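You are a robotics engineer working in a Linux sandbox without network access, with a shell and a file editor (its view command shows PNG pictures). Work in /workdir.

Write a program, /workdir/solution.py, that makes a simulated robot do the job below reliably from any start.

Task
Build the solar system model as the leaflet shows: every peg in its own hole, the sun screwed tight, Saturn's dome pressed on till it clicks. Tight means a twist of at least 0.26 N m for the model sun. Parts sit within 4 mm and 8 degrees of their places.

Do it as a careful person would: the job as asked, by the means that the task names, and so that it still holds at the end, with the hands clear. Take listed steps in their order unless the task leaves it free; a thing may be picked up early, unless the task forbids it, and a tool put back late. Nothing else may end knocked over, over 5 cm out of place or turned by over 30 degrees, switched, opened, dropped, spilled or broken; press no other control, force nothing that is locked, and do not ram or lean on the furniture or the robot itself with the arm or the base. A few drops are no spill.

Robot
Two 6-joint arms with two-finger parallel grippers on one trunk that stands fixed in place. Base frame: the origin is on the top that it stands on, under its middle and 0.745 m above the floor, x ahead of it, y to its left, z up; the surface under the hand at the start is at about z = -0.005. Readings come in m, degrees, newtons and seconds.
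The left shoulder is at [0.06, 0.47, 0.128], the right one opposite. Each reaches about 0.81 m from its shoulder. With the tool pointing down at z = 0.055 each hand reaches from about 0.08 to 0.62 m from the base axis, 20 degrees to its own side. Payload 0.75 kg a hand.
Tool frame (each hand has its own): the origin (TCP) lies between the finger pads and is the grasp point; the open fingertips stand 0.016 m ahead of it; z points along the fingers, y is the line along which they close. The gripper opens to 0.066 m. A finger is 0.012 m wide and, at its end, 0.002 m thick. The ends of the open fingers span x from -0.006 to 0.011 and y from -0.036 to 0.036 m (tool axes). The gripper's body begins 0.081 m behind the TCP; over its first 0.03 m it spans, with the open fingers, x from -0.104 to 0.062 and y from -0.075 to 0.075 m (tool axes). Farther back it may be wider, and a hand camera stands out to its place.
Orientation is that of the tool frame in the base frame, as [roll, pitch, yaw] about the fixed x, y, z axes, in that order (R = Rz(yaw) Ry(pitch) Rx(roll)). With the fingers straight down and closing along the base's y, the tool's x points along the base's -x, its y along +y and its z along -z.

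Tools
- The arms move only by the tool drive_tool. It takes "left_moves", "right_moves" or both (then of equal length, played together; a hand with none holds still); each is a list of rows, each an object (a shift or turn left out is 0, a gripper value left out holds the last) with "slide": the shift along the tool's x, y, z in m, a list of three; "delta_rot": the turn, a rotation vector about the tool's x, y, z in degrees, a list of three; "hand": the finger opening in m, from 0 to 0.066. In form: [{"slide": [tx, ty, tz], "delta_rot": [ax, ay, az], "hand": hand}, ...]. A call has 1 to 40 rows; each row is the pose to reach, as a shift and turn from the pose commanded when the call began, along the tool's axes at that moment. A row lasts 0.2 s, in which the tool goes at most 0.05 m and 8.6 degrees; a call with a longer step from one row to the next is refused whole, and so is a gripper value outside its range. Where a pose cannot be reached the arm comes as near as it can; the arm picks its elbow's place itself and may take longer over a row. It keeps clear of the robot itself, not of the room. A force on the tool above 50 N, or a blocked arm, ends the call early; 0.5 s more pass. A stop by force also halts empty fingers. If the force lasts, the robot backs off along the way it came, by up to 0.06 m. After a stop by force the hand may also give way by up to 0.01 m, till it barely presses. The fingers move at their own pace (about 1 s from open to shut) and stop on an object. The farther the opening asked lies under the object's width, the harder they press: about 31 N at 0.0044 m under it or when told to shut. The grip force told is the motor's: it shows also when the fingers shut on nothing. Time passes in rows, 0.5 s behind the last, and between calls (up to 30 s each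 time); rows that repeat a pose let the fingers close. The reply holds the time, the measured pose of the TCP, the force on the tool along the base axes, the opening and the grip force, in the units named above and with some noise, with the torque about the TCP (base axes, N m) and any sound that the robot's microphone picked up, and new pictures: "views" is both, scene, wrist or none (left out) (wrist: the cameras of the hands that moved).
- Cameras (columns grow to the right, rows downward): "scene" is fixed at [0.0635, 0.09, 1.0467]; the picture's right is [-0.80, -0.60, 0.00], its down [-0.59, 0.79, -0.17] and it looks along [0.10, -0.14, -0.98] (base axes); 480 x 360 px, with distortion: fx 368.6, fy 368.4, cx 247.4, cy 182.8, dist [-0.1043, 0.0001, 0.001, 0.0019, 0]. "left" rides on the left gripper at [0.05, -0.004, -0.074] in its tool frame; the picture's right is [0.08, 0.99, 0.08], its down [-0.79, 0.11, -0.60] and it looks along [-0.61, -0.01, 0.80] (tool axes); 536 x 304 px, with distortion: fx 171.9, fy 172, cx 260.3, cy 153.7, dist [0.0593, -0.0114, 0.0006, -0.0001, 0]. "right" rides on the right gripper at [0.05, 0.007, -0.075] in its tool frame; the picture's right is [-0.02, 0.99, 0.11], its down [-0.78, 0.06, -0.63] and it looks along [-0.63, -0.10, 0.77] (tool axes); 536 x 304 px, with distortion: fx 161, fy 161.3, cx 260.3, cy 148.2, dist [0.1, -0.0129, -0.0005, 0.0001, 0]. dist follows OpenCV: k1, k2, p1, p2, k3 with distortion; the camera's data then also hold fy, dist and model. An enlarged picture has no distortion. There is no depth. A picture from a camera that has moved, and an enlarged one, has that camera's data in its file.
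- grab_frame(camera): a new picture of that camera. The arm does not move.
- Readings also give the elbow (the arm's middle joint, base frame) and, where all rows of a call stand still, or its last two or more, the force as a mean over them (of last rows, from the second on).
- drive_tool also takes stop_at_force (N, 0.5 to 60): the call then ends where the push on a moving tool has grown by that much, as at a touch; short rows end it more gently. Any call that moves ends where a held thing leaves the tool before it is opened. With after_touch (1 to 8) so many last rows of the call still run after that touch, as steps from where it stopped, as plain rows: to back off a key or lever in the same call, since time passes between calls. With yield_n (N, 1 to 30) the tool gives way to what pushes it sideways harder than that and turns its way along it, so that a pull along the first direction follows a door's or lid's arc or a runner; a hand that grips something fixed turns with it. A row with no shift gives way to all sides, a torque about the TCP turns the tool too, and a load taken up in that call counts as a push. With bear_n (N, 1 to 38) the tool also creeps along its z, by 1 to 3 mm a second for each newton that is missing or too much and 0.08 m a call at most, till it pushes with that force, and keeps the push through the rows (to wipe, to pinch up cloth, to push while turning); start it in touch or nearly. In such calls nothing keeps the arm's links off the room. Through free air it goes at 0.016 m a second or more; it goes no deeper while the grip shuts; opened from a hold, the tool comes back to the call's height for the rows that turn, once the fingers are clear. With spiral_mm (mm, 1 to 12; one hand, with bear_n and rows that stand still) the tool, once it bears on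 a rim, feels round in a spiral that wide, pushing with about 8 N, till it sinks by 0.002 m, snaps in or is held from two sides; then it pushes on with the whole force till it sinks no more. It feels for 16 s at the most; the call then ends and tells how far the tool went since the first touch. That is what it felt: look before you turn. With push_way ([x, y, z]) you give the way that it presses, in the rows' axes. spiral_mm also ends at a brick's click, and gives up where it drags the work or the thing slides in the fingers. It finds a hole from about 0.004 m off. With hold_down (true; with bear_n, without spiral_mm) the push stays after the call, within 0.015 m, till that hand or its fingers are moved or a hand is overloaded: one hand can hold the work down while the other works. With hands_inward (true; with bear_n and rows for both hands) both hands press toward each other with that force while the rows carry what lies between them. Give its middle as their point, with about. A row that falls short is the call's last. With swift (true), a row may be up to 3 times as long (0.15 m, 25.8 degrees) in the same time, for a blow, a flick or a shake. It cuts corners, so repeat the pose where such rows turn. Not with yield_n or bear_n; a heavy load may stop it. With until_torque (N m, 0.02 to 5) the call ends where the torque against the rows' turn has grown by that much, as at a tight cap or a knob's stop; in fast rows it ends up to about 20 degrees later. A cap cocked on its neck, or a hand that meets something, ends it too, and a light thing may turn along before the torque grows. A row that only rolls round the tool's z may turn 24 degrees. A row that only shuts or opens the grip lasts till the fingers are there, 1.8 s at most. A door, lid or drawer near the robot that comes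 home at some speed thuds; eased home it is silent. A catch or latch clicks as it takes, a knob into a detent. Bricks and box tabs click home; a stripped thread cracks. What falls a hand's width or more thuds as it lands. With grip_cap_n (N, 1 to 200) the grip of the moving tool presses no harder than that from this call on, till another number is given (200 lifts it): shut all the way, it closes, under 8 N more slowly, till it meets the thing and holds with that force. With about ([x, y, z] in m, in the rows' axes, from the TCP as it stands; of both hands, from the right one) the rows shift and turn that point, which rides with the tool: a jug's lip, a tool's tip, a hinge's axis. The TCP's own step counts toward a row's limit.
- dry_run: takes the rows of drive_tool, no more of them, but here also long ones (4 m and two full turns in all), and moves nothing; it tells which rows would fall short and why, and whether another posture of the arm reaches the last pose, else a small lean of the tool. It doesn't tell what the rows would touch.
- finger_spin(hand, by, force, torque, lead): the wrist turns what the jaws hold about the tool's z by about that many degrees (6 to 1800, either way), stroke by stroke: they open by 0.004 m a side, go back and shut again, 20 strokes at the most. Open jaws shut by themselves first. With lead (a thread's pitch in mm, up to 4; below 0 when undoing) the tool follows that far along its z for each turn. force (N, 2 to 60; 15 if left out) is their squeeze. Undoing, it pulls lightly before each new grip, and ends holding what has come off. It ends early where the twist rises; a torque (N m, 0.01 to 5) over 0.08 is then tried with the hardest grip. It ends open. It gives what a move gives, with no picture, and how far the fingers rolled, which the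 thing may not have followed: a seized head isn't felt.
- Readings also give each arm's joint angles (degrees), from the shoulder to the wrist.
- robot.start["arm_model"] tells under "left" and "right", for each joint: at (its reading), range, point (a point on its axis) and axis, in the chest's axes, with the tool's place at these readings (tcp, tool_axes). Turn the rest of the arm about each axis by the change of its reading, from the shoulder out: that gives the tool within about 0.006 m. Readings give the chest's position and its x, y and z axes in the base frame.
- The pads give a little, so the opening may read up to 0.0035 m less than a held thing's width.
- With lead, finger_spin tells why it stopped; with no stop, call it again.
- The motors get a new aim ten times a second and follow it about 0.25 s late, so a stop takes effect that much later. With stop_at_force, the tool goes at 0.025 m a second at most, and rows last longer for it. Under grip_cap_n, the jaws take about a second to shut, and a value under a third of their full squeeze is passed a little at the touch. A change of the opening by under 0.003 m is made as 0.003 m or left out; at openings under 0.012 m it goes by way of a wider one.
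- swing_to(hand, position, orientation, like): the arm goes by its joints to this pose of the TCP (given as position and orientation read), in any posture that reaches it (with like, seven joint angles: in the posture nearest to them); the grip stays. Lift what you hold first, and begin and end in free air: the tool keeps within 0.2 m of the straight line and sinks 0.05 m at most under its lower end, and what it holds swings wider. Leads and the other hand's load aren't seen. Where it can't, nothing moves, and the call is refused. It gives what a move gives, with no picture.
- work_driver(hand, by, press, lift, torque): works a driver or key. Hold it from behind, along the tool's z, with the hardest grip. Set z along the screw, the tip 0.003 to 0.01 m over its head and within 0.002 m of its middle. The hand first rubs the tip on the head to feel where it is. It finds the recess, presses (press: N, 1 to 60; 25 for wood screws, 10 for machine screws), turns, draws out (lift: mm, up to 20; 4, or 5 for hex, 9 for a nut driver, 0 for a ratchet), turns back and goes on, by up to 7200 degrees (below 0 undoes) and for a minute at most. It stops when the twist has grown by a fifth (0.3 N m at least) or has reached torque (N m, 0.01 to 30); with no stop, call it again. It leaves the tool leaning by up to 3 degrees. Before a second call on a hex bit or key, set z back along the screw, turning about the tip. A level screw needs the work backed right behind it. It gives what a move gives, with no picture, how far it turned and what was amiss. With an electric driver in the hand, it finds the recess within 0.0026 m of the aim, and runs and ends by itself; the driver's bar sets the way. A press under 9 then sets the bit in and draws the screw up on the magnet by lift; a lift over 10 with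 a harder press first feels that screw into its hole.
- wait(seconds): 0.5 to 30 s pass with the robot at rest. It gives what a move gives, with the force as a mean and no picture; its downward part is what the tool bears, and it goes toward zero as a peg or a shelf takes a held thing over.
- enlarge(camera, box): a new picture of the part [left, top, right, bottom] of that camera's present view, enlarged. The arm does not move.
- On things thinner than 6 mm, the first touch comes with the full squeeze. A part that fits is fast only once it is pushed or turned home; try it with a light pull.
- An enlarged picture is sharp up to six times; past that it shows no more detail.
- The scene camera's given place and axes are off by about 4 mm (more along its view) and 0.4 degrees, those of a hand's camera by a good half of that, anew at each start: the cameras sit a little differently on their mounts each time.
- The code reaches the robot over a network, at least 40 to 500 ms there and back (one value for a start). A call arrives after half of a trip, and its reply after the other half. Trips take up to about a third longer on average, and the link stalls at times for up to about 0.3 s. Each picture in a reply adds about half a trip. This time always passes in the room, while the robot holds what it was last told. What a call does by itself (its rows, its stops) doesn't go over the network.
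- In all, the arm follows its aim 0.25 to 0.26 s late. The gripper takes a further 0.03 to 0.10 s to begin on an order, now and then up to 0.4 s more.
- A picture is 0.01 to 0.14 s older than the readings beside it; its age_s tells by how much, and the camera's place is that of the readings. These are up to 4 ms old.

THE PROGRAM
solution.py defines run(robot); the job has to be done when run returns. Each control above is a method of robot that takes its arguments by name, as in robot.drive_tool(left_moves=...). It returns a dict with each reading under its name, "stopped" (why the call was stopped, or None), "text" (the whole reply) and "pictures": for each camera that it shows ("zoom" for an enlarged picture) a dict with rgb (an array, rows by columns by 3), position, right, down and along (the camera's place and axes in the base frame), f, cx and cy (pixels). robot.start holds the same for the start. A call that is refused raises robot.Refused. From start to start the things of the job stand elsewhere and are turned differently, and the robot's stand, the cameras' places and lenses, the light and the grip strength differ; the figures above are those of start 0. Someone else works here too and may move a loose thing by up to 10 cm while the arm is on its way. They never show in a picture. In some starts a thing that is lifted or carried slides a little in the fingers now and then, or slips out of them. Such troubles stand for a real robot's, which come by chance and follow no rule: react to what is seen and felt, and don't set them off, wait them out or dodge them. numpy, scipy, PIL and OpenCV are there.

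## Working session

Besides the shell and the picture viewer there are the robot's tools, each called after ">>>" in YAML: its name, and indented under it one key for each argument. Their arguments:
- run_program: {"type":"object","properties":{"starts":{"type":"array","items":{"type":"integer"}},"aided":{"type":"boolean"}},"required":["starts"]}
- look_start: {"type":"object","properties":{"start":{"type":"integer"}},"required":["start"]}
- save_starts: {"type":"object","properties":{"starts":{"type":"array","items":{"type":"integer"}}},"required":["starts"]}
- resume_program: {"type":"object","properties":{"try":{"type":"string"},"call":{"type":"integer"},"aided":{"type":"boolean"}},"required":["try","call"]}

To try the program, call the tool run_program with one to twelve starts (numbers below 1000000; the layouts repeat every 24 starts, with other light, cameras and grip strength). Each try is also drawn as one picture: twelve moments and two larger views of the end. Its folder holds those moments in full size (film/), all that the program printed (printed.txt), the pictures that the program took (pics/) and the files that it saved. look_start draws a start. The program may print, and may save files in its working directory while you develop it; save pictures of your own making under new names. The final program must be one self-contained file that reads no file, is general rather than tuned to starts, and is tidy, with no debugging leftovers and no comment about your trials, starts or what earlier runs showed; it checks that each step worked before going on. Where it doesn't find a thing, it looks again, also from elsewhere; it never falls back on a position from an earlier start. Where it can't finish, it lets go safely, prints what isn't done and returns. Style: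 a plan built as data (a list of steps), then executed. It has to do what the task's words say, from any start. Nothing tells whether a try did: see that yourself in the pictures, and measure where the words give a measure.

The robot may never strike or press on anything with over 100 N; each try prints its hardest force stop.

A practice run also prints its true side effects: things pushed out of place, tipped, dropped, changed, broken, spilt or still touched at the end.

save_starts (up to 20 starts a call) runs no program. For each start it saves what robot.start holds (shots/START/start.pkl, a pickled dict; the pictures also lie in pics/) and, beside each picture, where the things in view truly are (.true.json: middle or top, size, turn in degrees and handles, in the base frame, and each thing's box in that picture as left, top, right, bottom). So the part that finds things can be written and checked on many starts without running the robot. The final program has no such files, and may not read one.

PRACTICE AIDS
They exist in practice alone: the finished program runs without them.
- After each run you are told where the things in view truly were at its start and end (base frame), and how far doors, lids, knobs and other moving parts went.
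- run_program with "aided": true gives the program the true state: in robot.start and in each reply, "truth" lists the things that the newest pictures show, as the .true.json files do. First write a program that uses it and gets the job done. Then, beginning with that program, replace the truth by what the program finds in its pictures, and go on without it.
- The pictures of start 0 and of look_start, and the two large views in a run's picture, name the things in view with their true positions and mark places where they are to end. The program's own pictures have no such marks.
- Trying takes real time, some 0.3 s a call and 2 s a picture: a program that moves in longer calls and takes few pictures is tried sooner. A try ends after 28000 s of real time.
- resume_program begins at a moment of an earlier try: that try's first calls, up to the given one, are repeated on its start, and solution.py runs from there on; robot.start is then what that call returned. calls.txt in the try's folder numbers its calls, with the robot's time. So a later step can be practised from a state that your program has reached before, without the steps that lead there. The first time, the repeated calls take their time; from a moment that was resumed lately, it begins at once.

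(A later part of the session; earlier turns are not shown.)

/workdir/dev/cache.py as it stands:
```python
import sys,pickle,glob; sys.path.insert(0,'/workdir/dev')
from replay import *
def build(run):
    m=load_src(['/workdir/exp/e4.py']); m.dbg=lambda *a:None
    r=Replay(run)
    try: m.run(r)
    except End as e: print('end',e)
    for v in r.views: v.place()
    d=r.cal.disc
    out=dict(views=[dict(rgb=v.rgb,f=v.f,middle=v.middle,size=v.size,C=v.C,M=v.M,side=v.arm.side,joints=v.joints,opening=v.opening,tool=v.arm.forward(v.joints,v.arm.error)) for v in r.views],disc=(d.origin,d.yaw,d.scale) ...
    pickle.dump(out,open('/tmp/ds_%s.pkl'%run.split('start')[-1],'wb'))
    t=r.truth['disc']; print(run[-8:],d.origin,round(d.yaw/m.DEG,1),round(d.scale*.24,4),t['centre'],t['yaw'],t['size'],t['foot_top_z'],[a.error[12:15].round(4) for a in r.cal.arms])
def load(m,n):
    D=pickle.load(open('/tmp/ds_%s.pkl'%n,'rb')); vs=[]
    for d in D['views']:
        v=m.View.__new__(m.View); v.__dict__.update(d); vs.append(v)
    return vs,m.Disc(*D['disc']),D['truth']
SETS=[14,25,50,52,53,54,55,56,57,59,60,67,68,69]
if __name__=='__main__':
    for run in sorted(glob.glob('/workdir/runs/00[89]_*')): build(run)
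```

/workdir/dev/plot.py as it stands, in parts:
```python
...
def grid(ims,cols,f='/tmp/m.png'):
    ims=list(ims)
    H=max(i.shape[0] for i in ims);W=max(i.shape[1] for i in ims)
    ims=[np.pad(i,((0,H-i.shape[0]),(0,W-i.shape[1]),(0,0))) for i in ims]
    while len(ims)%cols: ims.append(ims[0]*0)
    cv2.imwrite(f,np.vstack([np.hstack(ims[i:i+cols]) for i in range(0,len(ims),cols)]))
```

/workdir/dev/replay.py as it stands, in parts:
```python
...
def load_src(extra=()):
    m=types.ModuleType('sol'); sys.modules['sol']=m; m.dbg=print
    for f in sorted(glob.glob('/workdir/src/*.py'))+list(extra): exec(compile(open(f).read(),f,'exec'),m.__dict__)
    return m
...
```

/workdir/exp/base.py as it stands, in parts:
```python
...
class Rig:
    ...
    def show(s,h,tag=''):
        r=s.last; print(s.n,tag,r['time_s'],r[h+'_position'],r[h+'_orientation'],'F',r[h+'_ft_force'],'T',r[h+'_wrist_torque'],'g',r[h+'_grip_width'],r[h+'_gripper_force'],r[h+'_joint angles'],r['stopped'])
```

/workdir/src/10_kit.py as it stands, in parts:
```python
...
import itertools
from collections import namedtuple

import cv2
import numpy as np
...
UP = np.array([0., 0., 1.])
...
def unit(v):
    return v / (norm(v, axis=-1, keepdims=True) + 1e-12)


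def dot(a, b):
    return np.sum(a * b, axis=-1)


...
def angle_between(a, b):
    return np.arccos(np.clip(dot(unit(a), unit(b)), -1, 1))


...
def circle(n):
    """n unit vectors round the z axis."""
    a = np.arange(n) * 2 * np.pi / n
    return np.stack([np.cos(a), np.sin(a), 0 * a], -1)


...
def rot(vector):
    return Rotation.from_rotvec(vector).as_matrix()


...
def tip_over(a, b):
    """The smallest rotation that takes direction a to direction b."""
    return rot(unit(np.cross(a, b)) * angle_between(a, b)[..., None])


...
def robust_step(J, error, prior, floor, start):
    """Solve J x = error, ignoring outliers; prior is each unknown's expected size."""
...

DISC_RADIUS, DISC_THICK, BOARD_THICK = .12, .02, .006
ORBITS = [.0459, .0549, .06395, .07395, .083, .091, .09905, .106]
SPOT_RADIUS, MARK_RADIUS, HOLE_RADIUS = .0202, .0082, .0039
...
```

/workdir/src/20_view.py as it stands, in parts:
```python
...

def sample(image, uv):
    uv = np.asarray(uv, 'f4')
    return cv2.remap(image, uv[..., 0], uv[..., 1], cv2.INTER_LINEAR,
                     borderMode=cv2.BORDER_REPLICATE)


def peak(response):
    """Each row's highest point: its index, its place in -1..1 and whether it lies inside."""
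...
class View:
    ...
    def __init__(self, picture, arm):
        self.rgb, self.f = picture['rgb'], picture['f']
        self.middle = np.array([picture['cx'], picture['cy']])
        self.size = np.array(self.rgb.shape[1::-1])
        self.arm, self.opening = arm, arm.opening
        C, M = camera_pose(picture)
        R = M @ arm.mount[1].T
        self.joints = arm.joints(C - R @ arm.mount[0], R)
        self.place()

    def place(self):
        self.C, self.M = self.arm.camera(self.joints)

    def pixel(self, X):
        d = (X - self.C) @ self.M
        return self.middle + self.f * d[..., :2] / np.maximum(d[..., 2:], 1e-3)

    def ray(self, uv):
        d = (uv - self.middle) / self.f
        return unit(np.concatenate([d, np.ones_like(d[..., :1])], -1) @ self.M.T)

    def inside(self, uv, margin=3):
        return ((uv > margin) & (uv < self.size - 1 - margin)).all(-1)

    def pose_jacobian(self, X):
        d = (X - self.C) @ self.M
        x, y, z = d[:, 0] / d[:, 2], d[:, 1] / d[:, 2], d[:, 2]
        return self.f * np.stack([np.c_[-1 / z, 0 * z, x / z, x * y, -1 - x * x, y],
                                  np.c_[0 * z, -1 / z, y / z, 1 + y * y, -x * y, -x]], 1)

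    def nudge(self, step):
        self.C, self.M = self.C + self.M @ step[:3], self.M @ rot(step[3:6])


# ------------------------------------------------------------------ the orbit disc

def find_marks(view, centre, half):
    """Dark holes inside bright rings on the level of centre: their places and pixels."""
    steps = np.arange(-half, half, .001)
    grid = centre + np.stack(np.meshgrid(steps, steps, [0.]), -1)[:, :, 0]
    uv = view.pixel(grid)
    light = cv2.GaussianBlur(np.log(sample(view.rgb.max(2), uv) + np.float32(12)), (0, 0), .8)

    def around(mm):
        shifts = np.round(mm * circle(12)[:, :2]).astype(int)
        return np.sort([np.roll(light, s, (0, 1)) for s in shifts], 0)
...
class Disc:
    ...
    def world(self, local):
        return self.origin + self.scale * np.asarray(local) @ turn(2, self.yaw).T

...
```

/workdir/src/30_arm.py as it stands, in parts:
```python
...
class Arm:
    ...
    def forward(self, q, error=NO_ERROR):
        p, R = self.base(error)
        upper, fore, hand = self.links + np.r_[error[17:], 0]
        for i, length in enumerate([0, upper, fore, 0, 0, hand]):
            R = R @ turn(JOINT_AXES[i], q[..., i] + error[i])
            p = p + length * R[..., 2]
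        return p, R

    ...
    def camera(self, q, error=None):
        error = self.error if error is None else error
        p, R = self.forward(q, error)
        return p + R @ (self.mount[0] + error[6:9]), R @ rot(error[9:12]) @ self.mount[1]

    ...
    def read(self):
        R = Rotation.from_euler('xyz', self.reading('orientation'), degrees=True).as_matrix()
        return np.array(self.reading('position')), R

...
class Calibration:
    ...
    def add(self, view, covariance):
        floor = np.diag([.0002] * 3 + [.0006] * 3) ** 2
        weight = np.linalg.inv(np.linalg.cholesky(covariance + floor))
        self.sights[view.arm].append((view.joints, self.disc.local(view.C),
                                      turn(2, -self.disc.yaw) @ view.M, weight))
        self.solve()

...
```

View /tmp/m.png

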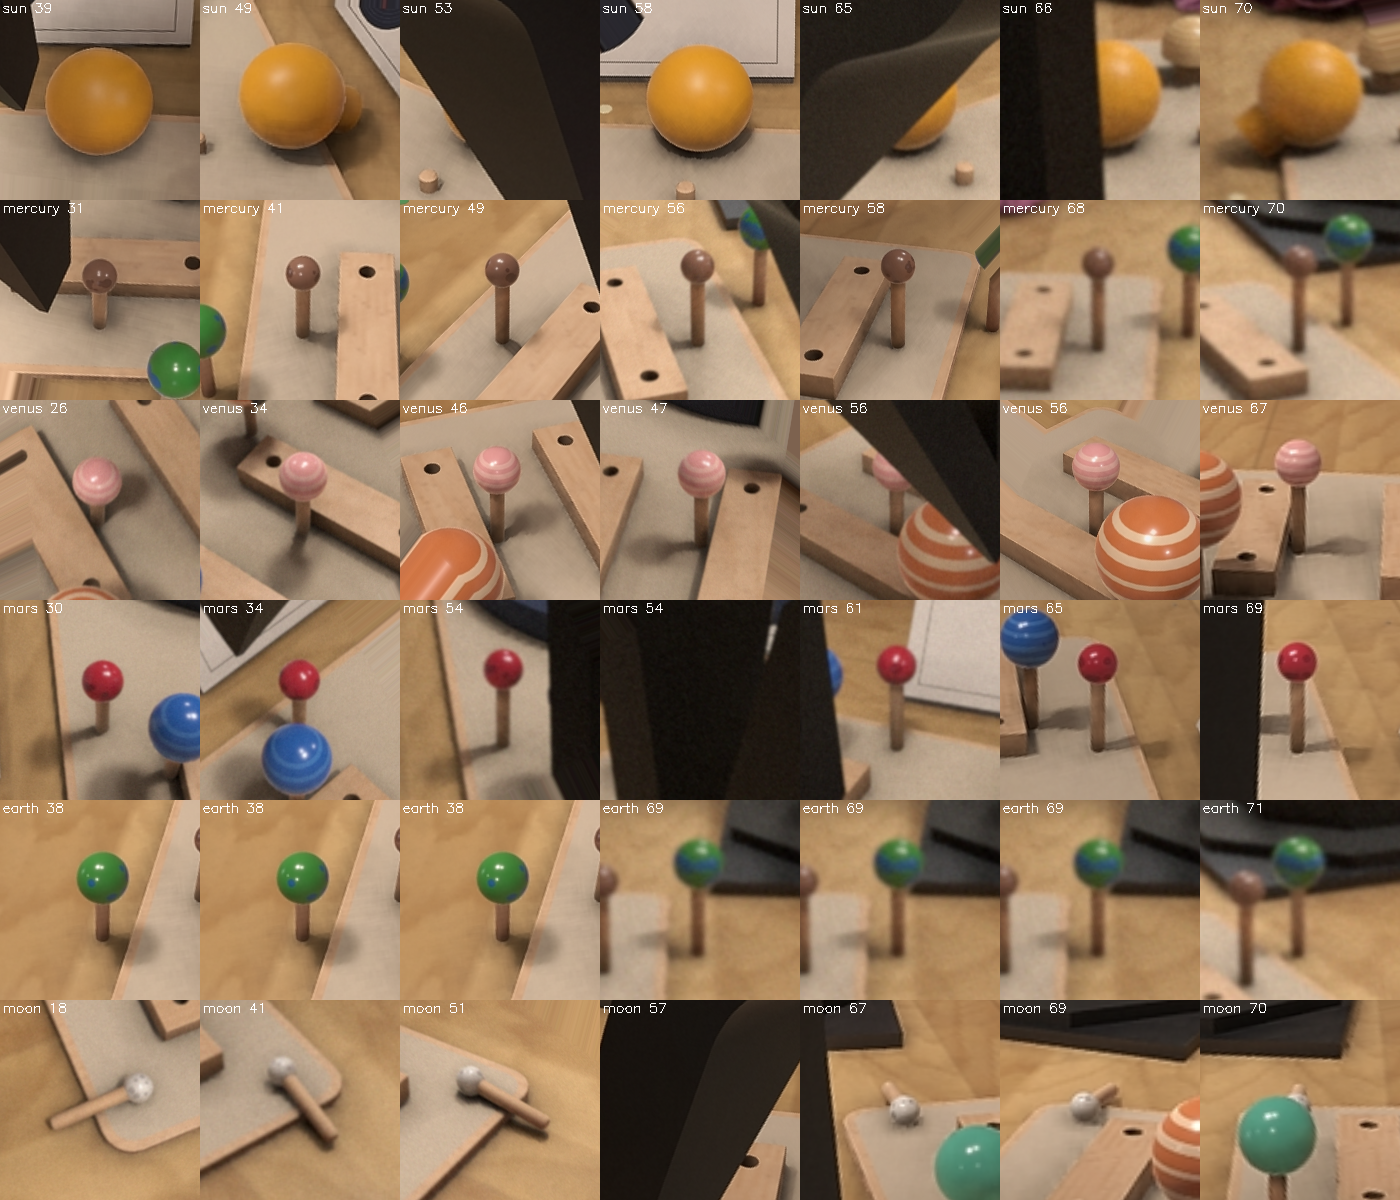

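```bash
cd /workdir && python3 - <<'E'
s=open('src/10_kit.py').read()
s=s.replace("DISC_RADIUS, DISC_THICK, BOARD_THICK = .12, .02, .006\n","DISC_RADIUS, BOARD_HALF = .12, np.array([.33, .14])\nBOARD_LEVEL, TABLE_LEVEL = -.02, -.026\n")
s+='''PEG_RADIUS = .0035

# A part is a ball, of which the span between two heights exists, and rods (radius, bottom,
# top) on one axis.  Heights count from the ball's centre; stand is the height of its stand.
Shape = namedtuple('Shape', 'radius span rods stand colour')


def planet(radius, colour):
    return Shape(radius, (-radius, radius), [(PEG_RADIUS, -.04 - .6 * radius, 0)], 0, colour)


SHAPES = {
    'sun': Shape(.025, (-.025, .025), [(.011, -.036, -.02)], 0, (215, 160, 25)),
    'mercury': planet(.008, (130, 100, 85)),
    'venus': planet(.011, (215, 155, 150)),
    'earth': planet(.012, (55, 140, 65)),
    'moon': planet(.007, (195, 195, 195)),
    'mars': planet(.0095, (185, 35, 45)),
    'jupiter': planet(.021, (205, 135, 75)),
    'uranus': planet(.015, (75, 175, 160)),
    'neptune': planet(.0145, (50, 105, 190)),
    'bowl': Shape(.017, (-.017, 0), [(PEG_RADIUS, -.0502, .0114), (.017, 0, 0)], 0, (195, 180, 130)),
    'ring': Shape(.028, (0, 0), [(.028, -.002, .002)], .012, (175, 135, 60)),
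    'dome': Shape(.017, (0, .017), [(.017, -.004, 0)], .014, (195, 175, 125)),
}
'''
open('src/10_kit.py','w').write(s)
s=open('src/20_view.py').read()
s=s.replace('''        self.place()

    def place(self):
        self.C, self.M = self.arm.camera(self.joints)
''','''        self.place()

    def place(self):
        self.C, self.M = self.arm.camera(self.joints)
        self.tool = self.arm.forward(self.joints, self.arm.error)

    @cached_property
    def clear(self):
        """Where the picture is not covered by the hand's own fingers."""
        mask = np.ones(self.rgb.shape[:2], 'u1')
        for side in (1, -1):
            corners = (FINGER + [0, self.opening / 2, 0]) * [1, side, 1]
            uv = self.pixel(self.tool[0] + corners @ self.tool[1].T)
            cv2.fillConvexPoly(mask, cv2.convexHull(uv.astype('i4')), 0)
        return mask

    @cached_property
    def edges(self):
        """Rays through the picture's edges and the directions across them, in camera axes."""
        image = cv2.GaussianBlur(np.sqrt(self.rgb + np.float32(10)), (0, 0), 1.)
        gx, gy = cv2.Sobel(image, -1, 1, 0, scale=100), cv2.Sobel(image, -1, 0, 1, scale=100)
        strength = np.hypot(gx, gy)
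        noise = np.percentile(strength[::4, ::4].max(2), 25)
        found = cv2.Canny(gx.astype('i2'), gy.astype('i2'), 25 + 2 * noise, 50 + 3 * noise,
                          L2gradient=True)
        y, x = np.nonzero(found * self.clear)
        channel = strength[y, x].argmax(1)
        rays = unit(np.c_[np.c_[x, y] - self.middle, np.full(len(x), self.f)])
        across = unit(np.cross(rays, np.c_[-gy[y, x, channel], gx[y, x, channel], 0 * x]))
        return rays.astype('f4'), across.astype('f4')

    def shows(self, X):
        uv = self.pixel(X)
        x, y = np.moveaxis(np.clip(uv, 0, self.size - 1).astype(int), -1, 0)
        between = abs((X - self.tool[0]) @ self.tool[1][:, 1]) < self.opening / 2 - .002
        return self.inside(uv) & ((self.clear[y, x] > 0) | between)
''')
s=s.replace('''def sample(image''','''# Corners of a finger in tool axes, from the middle of its pad's plane.
FINGER = np.array([[-.004, 0, .018], [.012, 0, .018], [-.004, .004, .018], [.012, .004, .018],
                   [-.02, 0, -.065], [.034, 0, -.065], [-.02, .028, -.065], [.034, .028, -.065]])


def sample(image''')
open('src/20_view.py','w').write(s)
s=open('src/10_kit.py').read().replace("from collections import namedtuple\n","from collections import namedtuple\nfrom functools import cached_property\n")
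open('src/10_kit.py','w').write(s)
E
cat > src/25_parts.py <<'E'


# ------------------------------------------------------------------ the loose parts

class Part:
    """One part at the kit's scale: its shape, its ball's centre and its upward axis."""

    def __init__(self, name, scale, centre, axis=UP):
        shape = SHAPES[name]
        self.name, self.scale, self.centre, self.axis = name, scale, centre, axis
        self.radius = scale * shape.radius
        self.span, self.rods = scale * np.array(shape.span), scale * np.array(shape.rods)
        self.length = -self.rods[0, 1]
        self.match = 0.

    def at(self, centre, axis=UP):
        return Part(self.name, self.scale, centre, axis)

    @property
    def foot(self):
        return self.centre - self.length * self.axis

    @property
    def tilt(self):
        return angle_between(self.axis, UP)

    def bounds(self, margin=.004):
        corners = np.r_[np.eye(3), -np.eye(3)]
        return np.r_[self.centre + (1.2 * self.radius + margin) * corners,
                     self.foot + (self.rods[0, 0] + margin) * corners]

    def contains(self, X):
        height = (X - self.centre) @ self.axis
        far2 = dot(X - self.centre, X - self.centre)
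        inside = (far2 < (self.radius - 1e-4) ** 2) & (self.span[0] < height) & (height < self.span[1])
        for radius, bottom, top in self.rods:
            inside |= (far2 - height ** 2 < (radius - 1e-4) ** 2) & (bottom < height) & (height < top)
        return inside

    def outline(self, view, rods=True):
        """Points of the outline that this view would show, and the directions across it."""
        sight = self.centre - view.C
        round_sight = circle(48) @ tip_over(UP, sight).T
        sine = min(self.radius / norm(sight), .9)
        X = self.radius * (np.sqrt(1 - sine ** 2) * round_sight - sine * unit(sight))
        exists = (self.span[0] < X @ self.axis) & (X @ self.axis < self.span[1])
        points, tangents = [X[exists]], [np.cross(sight, round_sight)[exists]]
        for radius, bottom, top in self.rods if rods else []:
            spokes = circle(16 if radius < .01 else 48) @ tip_over(UP, self.axis).T
            for height in {bottom, top}:
                points.append(height * self.axis + radius * spokes)
                tangents.append(np.cross(self.axis, spokes))
            side = np.cross(self.axis, sight)
            sine = min(radius / norm(side), 1)
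            heights = np.arange(bottom + .001, top, .002)[:, None]
            for way in (1, -1):
                spoke = way * np.sqrt(1 - sine ** 2) * unit(side) + sine * np.cross(self.axis, unit(side))
                points.append(heights * self.axis + radius * spoke)
                tangents.append(self.axis + 0 * heights)
        X, T = self.centre + np.concatenate(points), np.concatenate(tangents)
        rays = unit(X - view.C)
        hidden = self.contains(X - np.geomspace(.0007, .07, 22)[:, None, None] * rays).any(0)
        seen = view.shows(X) & ~hidden
        return X[seen], unit(np.cross(T, rays))[seen]

    def edge_offsets(self, view, reach, rods=True):
        """Outline points, their normals, pixels per metre and how far off the edges lie (or nan)."""
        X, N = self.outline(view, rods)
        if len(X) == 0:
            return X, N, X[:, 0], X[:, 0]
        uv = view.pixel(X)
        n = (view.pixel(X + 1e-4 * N) - uv) / 1e-4
        zoom, n = norm(n, axis=1), unit(n)
        span, gap = np.maximum(zoom * reach, 2.5), np.maximum(.8, zoom * .00015)[:, None, None]
        line = uv[:, None] + (np.linspace(-1, 1, 25) * span[:, None])[..., None] * n[:, None]
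        along = n[:, None, ::-1] * [1.5, -1.5]
        slope = sum(way * np.sqrt(sample(view.rgb, line + gap * (way * n[:, None] + k * along)) + 10.)
                    for way in (1, -1) for k in (-1, 0, 1))
        response = norm(slope, axis=-1) * (1 - .5 * np.linspace(-1, 1, 25) ** 2)
        at, place, ok = peak(response)
        ok &= response[at] > .5 + 2 * np.percentile(response, 15, axis=1)
        return X, N, zoom, np.where(ok, place * span, np.nan)

    def fit(self, views, reaches=(.003, .0015, .001), rods=True, slack=.2):
        """Move the part onto its edges in these views; match becomes the share that is found."""
        for reach in reaches:
            rows, errors, zooms = [], [], []
            for i, view in enumerate(views):
                X, N, zoom, error = self.edge_offsets(view, reach, rods)
                J = np.zeros((len(X), 6 + 2 * len(views)))
                J[:, :3], J[:, 3:6] = N, np.cross(X - self.centre, N)
                J[:, 6 + 2 * i:8 + 2 * i] = N @ view.M[:, :2] * norm(self.centre - view.C)
                weight = np.minimum(1, (2500 / zoom) ** .5)
                rows.append(J * (zoom * weight)[:, None])
                errors.append(error * weight)
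            error = np.concatenate(errors + [[]])
            found = np.isfinite(error)
            if found.sum() < 12:
                self.match = 0.
                return self
            prior = [.005] * 3 + [slack] * 3 + [.0004] * 2 * len(views)
            x, left, _ = robust_step(np.concatenate(rows)[found], error[found], prior, .35, 3000 * reach)
            self.centre, self.axis = self.centre + x[:3], rot(x[3:6]) @ self.axis
        self.match = (abs(left) < .6).sum() / (len(error) + 10)
        return self


def best_views(views, centre, radius, count=6):
    """The pictures, from different places, that show most of a ball there."""
    points = centre + radius * np.r_[np.eye(3), -np.eye(3)]
    rated = [(v.shows(points).mean() ** 2 * v.f ** .3 / norm(centre - v.C), v)
             for v in views if v.inside(v.pixel(centre))]
    chosen = []
    for rating, view in sorted(rated, key=lambda pair: -pair[0]):
        if rating > 0 and all(norm(view.C - other.C) > .01 for other in chosen):
            chosen.append(view)
    return chosen[:count]


class EdgeVotes:
    """Proposes places for round things: each edge votes for the centres that would explain it."""

    def __init__(self, views):
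        rows = []
        for view in views:
            rays, across = (e @ view.M.T.astype('f4') for e in view.edges)
            steep = rays[:, 2] < -.45
            width = view.edges[0][:, 2] ** 1.5 / view.f
            rows.append(np.c_[view.C + 0 * rays, rays, across, width][steep].astype('f4'))
        rows = np.concatenate(rows).T.copy()
        self.eye, self.ray, self.across, self.width = rows[:3], rows[3:6], rows[6:9], rows[9]
        self.level = unit((self.across[:2]).T).T
        self.sector = (np.arctan2(self.level[1], self.level[0]) * 4 / np.pi + 8).astype('i4')

    def places(self, radius, height, is_ball, count):
        cell = .001 + radius / 10
        corner, shape = np.array([[-.05], [-.6]], 'f4'), (int(.75 / cell), int(1.2 / cell))
        votes = np.zeros((*shape, 8))
        for way in (1, -1):
            out = np.float32(way * radius) * (self.across if is_ball else np.r_[self.level, 0 * self.level[:1]])
            far = (np.float32(height) - self.eye[2] - out[2]) / self.ray[2]
            i, j = ((self.eye[:2] + out[:2] + far * self.ray[:2] - corner) / np.float32(cell)).astype('i4')
            ok = (i > 0) & (j > 0) & (i < shape[0]) & (j < shape[1])
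            index = (i * shape[1] + j) * 8 + (self.sector + 2 * way) % 8
            votes += np.bincount(index[ok], (far * self.width)[ok], votes.size).reshape(votes.shape)
        votes = cv2.GaussianBlur(votes.astype('f4'), (3, 3), .7) / np.float32(radius)
        score = np.log(votes + .03).mean(2) - .5 * np.log(cv2.blur(votes, (9, 9)) + .03).mean(2)
        tops = np.argwhere(score == cv2.dilate(score, np.ones((7, 7))))
        tops = tops[np.argsort(-score[tops[:, 0], tops[:, 1]])[:count]]
        return [(score[i, j], np.r_[corner[:, 0] + cell * np.add([i, j], .5), height]) for i, j in tops]
E
cat > exp/det1.py <<'E'
import sys,time; sys.path.insert(0,'/workdir/dev')
from cache import *; import plot
m=load_src()
def truth_centre(T,disc,name):
    t=T[name]; P=m.Part(name,disc.scale,None); c=np.array(t['centre'])
    if t['tilt']<5: c[2]=t['foot_top_z'][0]+P.length
    return c-T['disc']['centre']+disc.origin-[0,0,.004*disc.scale]
if __name__=='__main__':
  for n in map(int,sys.argv[1:]):
    vs,disc,T=load(m,n); t0=time.time(); E=m.EdgeVotes(vs); t1=time.time(); o=[]
    for name in m.SHAPES:
        c=truth_centre(T,disc,name); P=m.Part(name,disc.scale,c)
        if T[name]['tilt']>5: c[2]=disc.world([0,0,-.023])[2]+P.radius
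        pl=E.places(P.radius,c[2],name not in('ring','bowl'),20)
        d=[np.linalg.norm((p-c)[:2]) for s,p in pl]; k=[i for i in range(20) if d[i]<(.008 if T[name]['tilt']<5 else .025)]
        o.append(f"{name[:3]}:{k[0]}({pl[k[0]][0]:.2f}/{pl[1 if k[0]==0 else 0][0]:.2f})" if k else name+':--')
    print(n,len(E.width),f'{t1-t0:.1f} {time.time()-t1:.1f}',' '.join(o))
E
python3 exp/det1.py 14 25 50 52 53 54 55 56 57 59 60 67 68 69 2>&1 | tail -20
```

```text
14 761792 0.9 0.4 sun:0(1.10/1.05) mer:0(1.46/0.32) ven:1(0.98/1.33) ear:0(1.57/0.53) moo:1(0.82/0.99) mar:0(0.85/0.33) jup:1(0.55/0.80) ura:0(1.49/0.90) nep:0(1.22/1.09) bow:0(1.00/0.41) rin:0(1.73/-0.24) dom:0(0.94/0.41)
25 843141 0.7 0.4 sun:1(0.85/1.09) mer:4(0.45/1.11) ven:0(0.68/0.30) ear:0(1.14/0.19) moo:0(1.07/0.76) mar:0(0.98/0.59) jup:0(0.81/0.69) ura:0(0.62/0.50) nep:0(1.41/0.65) bow:0(1.22/0.98) rin:0(1.72/0.09) dom:0(0.85/0.55)
50 814464 0.7 0.3 sun:0(1.24/0.58) mer:7(0.13/0.35) ven:0(0.85/0.62) ear:0(1.68/0.55) moo:0(0.76/0.43) mar:0(1.01/0.36) jup:0(0.71/0.51) ura:0(1.27/0.66) nep:0(0.88/0.73) bow:0(1.28/0.83) rin:0(1.64/-0.11) dom:0(0.71/0.56)
52 836494 0.8 0.3 sun:0(1.32/0.58) mer:1(0.83/1.06) ven:0(1.08/0.57) ear:0(1.15/0.23) moo:0(0.88/0.69) mar:0(1.35/0.53) jup:1(0.95/0.99) ura:0(1.19/0.18) nep:0(0.88/0.22) bow:0(1.06/0.60) rin:0(1.60/-0.06) dom:0(0.84/0.44)
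53 847638 0.8 0.3 sun:1(0.86/0.99) mer:0(1.15/0.50) ven:0(1.25/0.93) ear:0(1.27/0.33) moo:1(0.81/1.19) mar:0(1.43/0.76) jup:1(0.55/0.63) ura:0(1.57/1.12) nep:1(1.26/1.43) bow:0(1.36/0.90) rin:0(1.54/-0.07) dom:0(0.85/0.68)
54 806883 0.8 0.3 sun:0(0.94/0.84) mer:0(1.36/0.80) ven:0(0.86/0.49) ear:0(1.43/0.38) moo:1(0.76/1.23) mar:0(1.42/0.46) jup:0(0.68/0.30) ura:0(1.53/0.36) nep:0(1.22/0.57) bow:0(1.06/0.51) rin:0(1.63/0.08) dom:0(0.92/0.44)
55 865865 0.8 0.3 sun:1(1.15/1.32) mer:1(0.67/0.82) ven:1(0.75/1.19) ear:0(1.39/0.52) moo:0(1.14/0.50) mar:0(1.09/0.53) jup:0(0.93/0.85) ura:0(1.22/1.02) nep:1(1.05/1.56) bow:0(1.31/0.97) rin:0(1.85/-0.14) dom:1(0.84/0.97)
56 995780 0.8 0.4 sun:0(1.28/0.63) mer:0(1.16/0.60) ven:0(1.16/0.62) ear:0(1.20/0.58) moo:1(1.07/1.23) mar:0(1.51/0.67) jup:1(0.76/0.77) ura:0(1.66/1.25) nep:1(1.28/1.79) bow:0(1.13/0.87) rin:0(1.79/-0.06) dom:1(0.75/0.98)
57 874412 0.8 0.4 sun:0(1.01/0.73) mer:1(1.15/1.22) ven:0(1.19/0.62) ear:0(0.99/0.36) moon:-- mar:0(1.28/0.77) jup:0(1.07/0.45) ura:0(1.21/0.92) nep:1(1.12/1.23) bow:0(1.07/0.72) rin:0(1.69/0.06) dom:0(0.68/0.56)
59 879614 0.8 0.3 sun:0(1.16/0.50) mer:0(1.64/0.30) ven:0(1.08/0.50) ear:0(1.04/0.49) moo:1(1.06/1.14) mar:0(1.15/0.55) jup:0(0.82/0.65) ura:0(1.45/1.20) nep:0(1.33/1.28) bow:0(0.98/0.58) rin:0(1.64/-0.07) dom:0(0.95/0.69)
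60 741419 0.8 0.3 sun:0(0.97/0.85) mer:0(1.26/0.61) ven:1(0.26/0.49) ear:0(1.40/0.64) moo:0(0.63/0.56) mar:0(1.20/0.66) jup:1(0.60/0.70) ura:0(1.51/0.39) nep:0(1.10/0.46) bow:0(1.25/0.70) rin:0(1.62/-0.06) dom:0(0.89/0.41)
67 858037 0.8 0.3 sun:0(1.30/1.24) mer:0(1.16/1.01) ven:1(1.30/1.39) ear:0(1.16/0.76) moo:0(1.29/1.07) mar:0(1.22/0.45) jup:0(1.21/0.91) ura:0(1.43/0.73) nep:0(1.32/0.64) bow:1(0.93/0.93) rin:0(1.76/0.22) dom:1(0.83/0.84)
68 797567 0.7 0.3 sun:0(1.10/0.63) mer:0(1.15/0.87) ven:1(0.98/1.08) ear:0(0.93/0.66) moo:0(0.95/0.89) mar:0(0.93/0.61) jup:0(1.15/0.98) ura:0(1.51/0.89) nep:1(0.89/1.08) bow:0(1.36/0.56) rin:0(1.75/0.23) dom:0(0.95/0.47)
69 907185 0.7 0.3 sun:1(1.08/1.12) mer:0(1.35/0.66) ven:0(0.67/0.49) ear:0(1.31/0.68) moo:1(0.84/1.11) mar:0(1.27/0.63) jup:1(0.81/0.87) ura:0(1.27/0.79) nep:1(1.15/1.16) bow:0(1.25/0.93) rin:0(1.76/-0.09) dom:0(0.92/0.63)
```

```bash
cd /workdir && python3 - <<'E'
s=open('src/25_parts.py').read()
s=s.replace('''        self.match = (abs(left) < .6).sum() / (len(error) + 10)
        return self
''','''        self.match = (abs(left) < .6).sum() / (len(error) + 10)
        self.support = (self.match - .5) * (len(error) + 10)
        return self

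    def likely_axes(self, views, count=3):
        """The axes for which both sides of the peg or collar would lie on edges."""
        radius = self.rods[0, 0]
        heights = np.linspace(self.radius + .001, self.length - .002, 5)[:, None, None]
        score = 0
        for view in views:
            sight = self.centre - view.C
            side = unit(np.cross(DIRECTIONS, sight))
            for way in (1, -1):
                X = self.centre - heights * DIRECTIONS + way * radius * side
                a, b = (np.sqrt(sample(view.rgb, view.pixel(X + step * side)) + 10.)
                        for step in (-.0015, .0015))
                beside = angle_between(X - view.C, sight) > (self.radius + .002) / norm(sight)
                score += ((np.minimum(norm(a - b, axis=-1), 2) - 1) * (beside & view.shows(X))).sum(0)
        axes = []
        for _ in range(count):
            axes.append(DIRECTIONS[np.argmax(score)])
            score = np.where(DIRECTIONS @ axes[-1] > .95, -np.inf, score)
        return axes

    def recognise(self, views):
        """Fit a part of which only the rough place is known."""
        views = best_views(views, self.centre, self.radius)
        if self.name in ('ring', 'dome', 'bowl'):
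            return self.fit(views, (.004, .002, .001))
        if self.fit(views, (.004, .002, .001), rods=False).match < .45:
            return self
        tries = [self.at(self.centre, axis).fit(views) for axis in [UP] + self.likely_axes(views)]
        return max(tries, key=lambda part: part.support)

    def colour_error(self, views):
        """How far the ball's hue lies from its usual one."""
        spots = self.centre + self.radius * np.r_[.35 * circle(8), .7 * circle(12)]
        seen = [sample(v.rgb, v.pixel(spots[None]))[0][v.shows(spots)] / v.arm.white
                for v in best_views(views, self.centre, self.radius)]
        return norm(unit(np.concatenate(seen).mean(0)) - unit(np.array(SHAPES[self.name].colour)))
''')
s=s.replace('''        self.match = 0.

    def at''','''        self.match = self.support = 0.

    def at''')
s=s.replace('''                self.match = 0.
''','''                self.match = self.support = 0.
''')
s=s.replace('''class Part:
''','''def spread_directions(n):
    z, azimuth = np.linspace(1, -.3, n), np.arange(n) * np.pi * (3 - 5 ** .5)
    return np.c_[np.sqrt(1 - z * z)[:, None] * np.c_[np.cos(azimuth), np.sin(azimuth)], z]


DIRECTIONS = spread_directions(2000)


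class Part:
''',1)
s+='''

def find_parts(names, views, disc, known=()):
    """The named parts that show in the views, apart from the places of the known ones."""
    votes, found = EdgeVotes(views), []
    for name in names:
        part = Part(name, disc.scale, None)
        low = disc.world([0, 0, TABLE_LEVEL])[2] + min(part.radius, part.length)
        high = disc.world([0, 0, BOARD_LEVEL + SHAPES[name].stand])[2] + part.length
        places = [place for height in np.arange(high, low - .002, -.003)
                  for place in votes.places(part.radius, height, name not in ('ring', 'bowl'), 8)]
        tried = [other.centre for other in known]
        for _, centre in sorted(places, key=lambda place: -place[0]):
            if len(tried) < len(known) + 14 and all(norm(centre - c) > .015 for c in tried):
                tried.append(centre)
                guess = part.at(centre).recognise(views)
                if guess.match > .4:
                    found.append((guess.match - guess.colour_error(views), guess))
    parts = {}
    for rating, part in sorted(found, key=lambda pair: -pair[0]):
        part.rating = rating
        free = all(norm(part.centre - p.centre) > max(part.radius, p.radius) for p in parts.values())
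        if rating > .3 and free and part.name not in parts:
            parts[part.name] = part
    find_parts.found = found
    return parts
'''
open('src/25_parts.py','w').write(s)
s=open('dev/cache.py').read()
s=s.replace("v.__dict__.update(d);","v.__dict__.update(d); v.arm=types.SimpleNamespace(white=np.ones(3),side=d['side']);")
open('dev/cache.py','w').write(s)
E
cat > exp/det2.py <<'E'
import sys,time; sys.path.insert(0,'/workdir/dev'); sys.path.insert(0,'/workdir/exp')
from det1 import *
for n in map(int,sys.argv[1:]):
    vs,disc,T=load(m,n); t0=time.time(); P=m.find_parts(m.SHAPES,vs,disc); o=[]
    for name in m.SHAPES:
        c=truth_centre(T,disc,name); tol=.008 if T[name]['tilt']<5 else .03
        wrong=[g for r,g in m.find_parts.found if g.name==name and np.linalg.norm(g.centre-c)>tol]; w=max(wrong,key=lambda g:g.rating) if wrong else None
        ws=f'/{w.match*100:.0f},{w.rating*100:.0f}' if w else ''
        if name not in P: o.append(name+':MISSING'+ws); continue
        p=P[name]; bad='!!BAD' if np.linalg.norm(p.centre-c)>tol else ''; dt=p.tilt/m.DEG-T[name]['tilt']
        o.append(f"{name[:3]}{bad}:{p.match*100:.0f},{p.rating*100:.0f}{ws}"+(f' TILT{dt:.0f}' if abs(dt)>2 else ''))
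    print(n,f'{time.time()-t0:.0f}s',' '.join(o))
E
python3 exp/det2.py 14 25 50 52 53 54 55 56 57 59 60 67 68 69 2>&1 | tail -20
```

```text
14 10s sun:68,60 mer:69,61/48,46 ven:68,60/42,32 ear:67,41 moo:84,79/47,4 mars:MISSING/42,8 jup:63,53 ura:71,61 nep:62,49/83,53 bow:68,66 ring:MISSING dom:60,56
25 11s sun:50,40 mer!!BAD:54,45/54,45 ven:73,62/70,28 earth:MISSING/43,16 moo:70,62/45,-2 mar:64,40/40,7 jup:56,45/43,26 ura:77,70 nep:62,50/79,45 bow:68,62 ring:MISSING dom:61,54
50 11s sun:76,69 mer!!BAD:44,32/44,32 TILT93 ven:78,68 ear:68,58 moo:83,73 mar:71,57/41,-3 jup:51,50 ura:75,69/40,-17 nep:82,73/76,42 bow:58,49 ring:MISSING dom:51,34 TILT3
52 11s sun:72,68/42,39 mer:76,67/48,41 ven:79,77/46,32 ear:69,55/42,-4 moo:78,74/47,-2 mar:54,43/45,-0 jup:50,45 ura:70,62 nep:73,65/83,48 bow:71,67 rin:42,35 TILT2 dom:54,45 TILT16
53 11s sun:67,50 mer:73,72/58,40 ven:80,75/42,32 ear:64,44 moo:73,71/41,40 mar:62,39/42,-12 jup:53,40 ura:81,71 nep:70,59/69,32 bow:67,63 ring:MISSING dom:54,52 TILT17
54 10s sun:69,64 mer:79,71/42,38 ven:76,71/41,28 ear:44,34 moo:83,75/49,4 mars:MISSING/40,12 jup:61,57 ura:75,64 nep:73,63/69,29 bow:68,64 rin:51,43 TILT3 dom:63,59
55 10s sun:68,59 TILT8 mer:73,65/61,47 ven:78,72/41,33 ear:68,47 moo:76,71/62,39 mar:68,48/43,-17 jup:67,59/45,31 ura:66,57/43,16 nep:71,57/71,38 bow:60,59 rin:53,39 TILT5 dome:MISSING
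56 11s sun:75,58 mer:79,78/50,46 ven:84,81 ear:76,55 moo:82,79/42,7 mar:73,51/56,4 jup:69,56 ura:75,64 nep:73,60/73,38 bow:70,65 ring:MISSING dom:62,58
57 10s sun:59,48 TILT2 mer:76,69/50,37 ven:63,61 ear:61,42 moo:59,51 TILT8 mars:MISSING/43,-8 jup:63,55 ura:54,41 nep:59,46/77,36 bow:61,56 rin:52,40 TILT4 dom:41,35/41,31 TILT9
59 10s sun:77,69 mer:73,64/42,40 ven:76,68/69,32 ear:62,41/43,3 moo:81,74/43,1 mar:65,44/57,5 jup:62,52 ura:70,60 nep:73,59/65,30 bow:61,57 ring:MISSING dom:48,42 TILT14
60 9s sun:67,62 mer:68,57/45,43 ven:66,58/61,16 TILT3 earth:MISSING/43,-4 moo:79,72/45,16 mars:MISSING/41,-9 jup:62,60 ura:65,61/40,-11 nep:60,55/76,42 bow:69,61 rin:51,48 TILT4 dom:63,54
67 10s sun:64,59 TILT20 mer:75,66/59,46 ven:78,74/42,31 ear:61,48/41,-11 moo:81,75/44,18 mar:60,44/41,-3 jup:62,57/44,34 ura:71,62 nep:73,60/72,35 bow:71,66 rin:62,52 dom:49,43 TILT12
68 10s sun:63,53 mer:72,68/49,44 ven:76,72/65,26 ear:71,47 moo:79,75/47,6 mar:63,45/51,-2 jup:65,56/41,29 ura:76,70/45,0 nep:75,66/71,36 bow:67,67 ring:MISSING dom:54,52 TILT18
69 10s sun:67,54 mer:65,61/45,42 ven:69,64 earth:MISSING moo:71,65/45,27 mars:MISSING/43,12 jup:66,54 ura:76,64 nep:56,40/78,39 bow:62,62 ring:MISSING dom:63,62
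```

```bash
cd /workdir && cat > dev/show.py <<'E'
import numpy as np,cv2
def crop(m,v,part,size=260,reach=.001,label=''):
    c=(part.centre*2+part.foot)/3; h=max(part.radius*1.35,part.length*.75)
    z=m.unit(c-v.C); x=m.unit(np.cross(z,m.UP+1e-3)); y=np.cross(z,x); g=np.linspace(-h,h,size)
    im=m.sample(v.rgb,v.pixel(c+g[None,:,None]*x+g[:,None,None]*y))[:,:,::-1].copy()
    def px(X):
        d=X-v.C; d=d/(d@z)[:,None]*np.linalg.norm(c-v.C); return np.round((np.c_[d@x,d@y]/h+1)/2*(size-1)).astype(int)
    X,N,zoom,e=part.edge_offsets(v,reach)
    for p,q,k in zip(px(X),px(X+N*(np.nan_to_num(e)/zoom)[:,None]),e):
        cv2.circle(im,tuple(map(int,p)),0,(255,255,255) if np.isfinite(k) else (255,0,0),-1)
        if np.isfinite(k): cv2.circle(im,tuple(map(int,q)),1,(0,255,0) if abs(k)<.6 else (0,0,255),-1)
    cv2.putText(im,f'{part.name} {part.match:.2f} {label}',(2,12),0,.42,(255,255,255)); return im
E
cat > exp/det3.py <<'E'
import sys,time; sys.path.insert(0,'/workdir/dev'); sys.path.insert(0,'/workdir/exp')
from det1 import *; import show
ims=[]
for a in sys.argv[1:]:
    n,name=a.split(':'); vs,disc,T=load(m,int(n)); c=truth_centre(T,disc,name)
    p=m.find_parts([name],vs,disc).get(name) if T[name]['tilt']>5 else None
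    if p is None:
        p=m.Part(name,disc.scale,c); bv=m.best_views(vs,c,p.radius); p.fit(bv,(.005,.003,.002,.001),slack=.01)
    ims+=[show.crop(m,v,p,label=n) for v in m.best_views(vs,p.centre,p.radius)]
    while len(ims)%6: ims.append(0*ims[0])
plot.grid(ims,6)
E
python3 exp/det3.py 67:sun 52:dome 56:ring 50:jupiter 50:mercury
```

```text
(no output)
```

View /tmp/m.png

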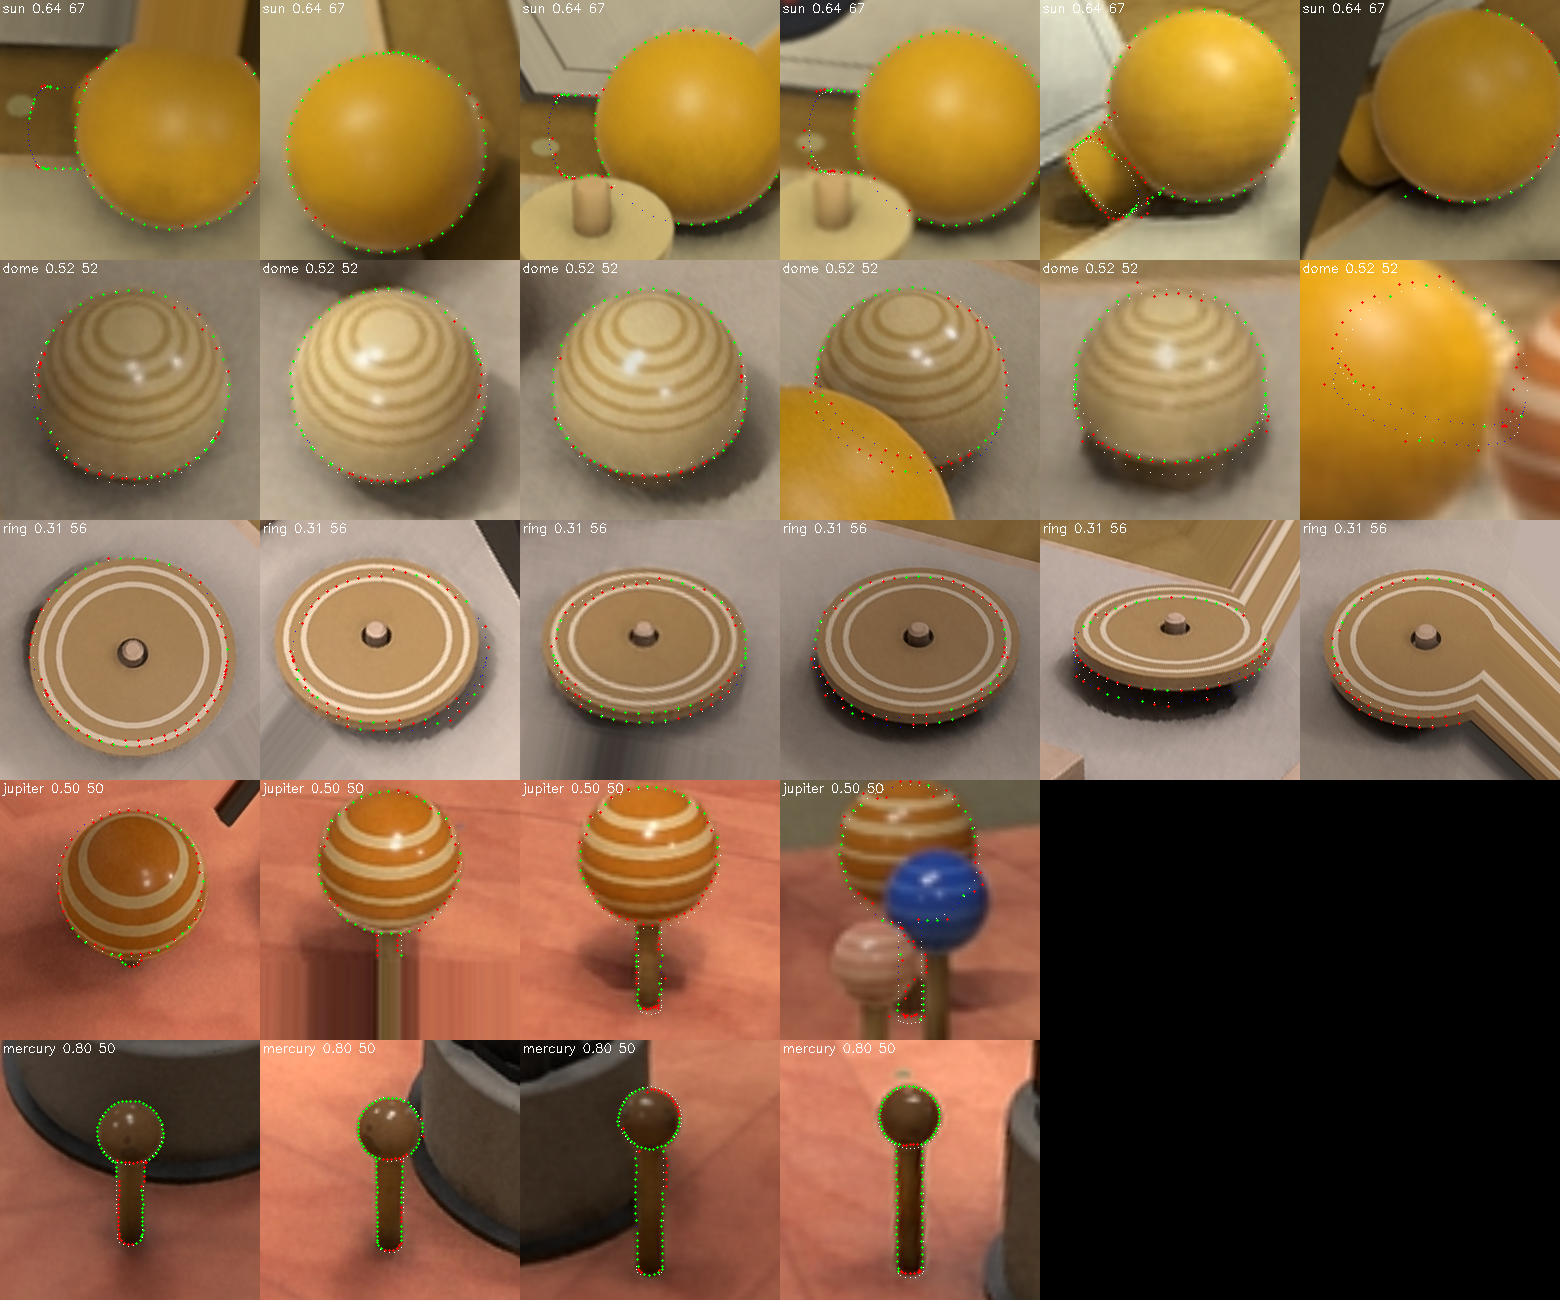

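```bash
cd /workdir && head -8 runs/009_start52/calls.txt | cut -c1-200; tail -3 runs/009_start52/calls.txt | cut -c1-200; python3 -c "
import pickle;l=pickle.load(open('runs/009_start52/log.pkl','rb'));print(len(l),[x[0] for x in l[:6]],l[-1][2]['text'][:900])"; tail -3 runs/009_start52/dbg.txt | cut -c1-300
cat > exp/map.py <<'E'
import sys; sys.path.insert(0,'/workdir/dev')
from cache import *; import plot
m=load_src(); ims=[]
for n in map(int,sys.argv[1:]):
    vs,disc,T=load(m,n)
    ys=np.arange(.55,-.55,-.0014); xs=np.arange(.66,-.05,-.0014)
    X=np.stack(np.broadcast_arrays(xs[:,None],ys[None,:],disc.origin[2]-.008),-1)
    im=np.zeros(X.shape,'u1'); best=np.zeros(X.shape[:2])
    for v in vs:
        w=-m.unit(X-v.C)[...,2]*v.shows(X); ok=w>best; best[ok]=w[ok]; im[ok]=m.sample(v.rgb,v.pixel(X))[ok]
    im=im[:,:,::-1].copy(); cv2.putText(im,str(n),(5,20),0,.6,(255,255,255),2); ims.append(im)
plot.grid(ims,2)
E
python3 exp/map.py 52 57 60 67
```

```text
1 2.9 s drive_tool
2 4.7 s drive_tool
3 5.0 s enlarge
4 8.1 s drive_tool
5 8.4 s enlarge
6 8.9 s enlarge
7 9.3 s enlarge
8 9.8 s enlarge
184 154.3 s enlarge
185 154.8 s enlarge
186 159.1 s drive_tool
187 ['start', 'drive_tool', 'drive_tool', 'enlarge', 'drive_tool', 'enlarge'] time_s: 159.1
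left_position: [0.2782, 0.4584, 0.2214]
left_orientation: [177.0, 2.8, 179.6]
left_ft_force: [3.7, -0.4, 1.6]
left_wrist_torque: [-0.04, -0.1, -0.09]
left_grip_width: 0.0661
left_gripper_force: 0.0
left_joint angles: [6.1, -28.4, 0.0, 118.4, -3.3, 87.6, 5.7]
left_elbow: [-0.03, 0.4801, 0.4201]
right_position: [0.2446, -0.4487, 0.2239]
right_orientation: [-177.3, 0.6, 178.1]
right_ft_force: [3.5, 0.8, 1.6]
right_wrist_torque: [0.05, -0.08, 0.09]
right_grip_width: 0.0661
right_gripper_force: 0.1
right_joint angles: [9.6, -33.2, 0.0, 120.9, -2.8, 92.2, 11.4]
right_elbow: [-0.0529, -0.489, 0.4123]
right joints allow a turn about the tool's z of: [160.0, -180.0]
chest position: [-0.0, 0.0, 0.128]
chest axes: [[1.0, 0.0, 0.0], [0.0, 1.0, 0.0], [0.0, 0.0, 1.0]]
[185 z162 151s w159] right 9 pred err [ 0.1 -0.2 -0.1] [0.07 0.05 0.01] 0.9578
[186 z162 159s w162] [ 0.3381 -0.0471  0.02  ] -89.5308377167957 0.2298638324576516 {'name': 'orbit disc', 'centre': [0.316, -0.045, 0.019], 'size': [0.23, 0.23, 0.031], 'yaw': -92.0, 'tilt': 0, 'foot_top_z': [0.004, 0.034]}
[186 z162 159s w162] end
```

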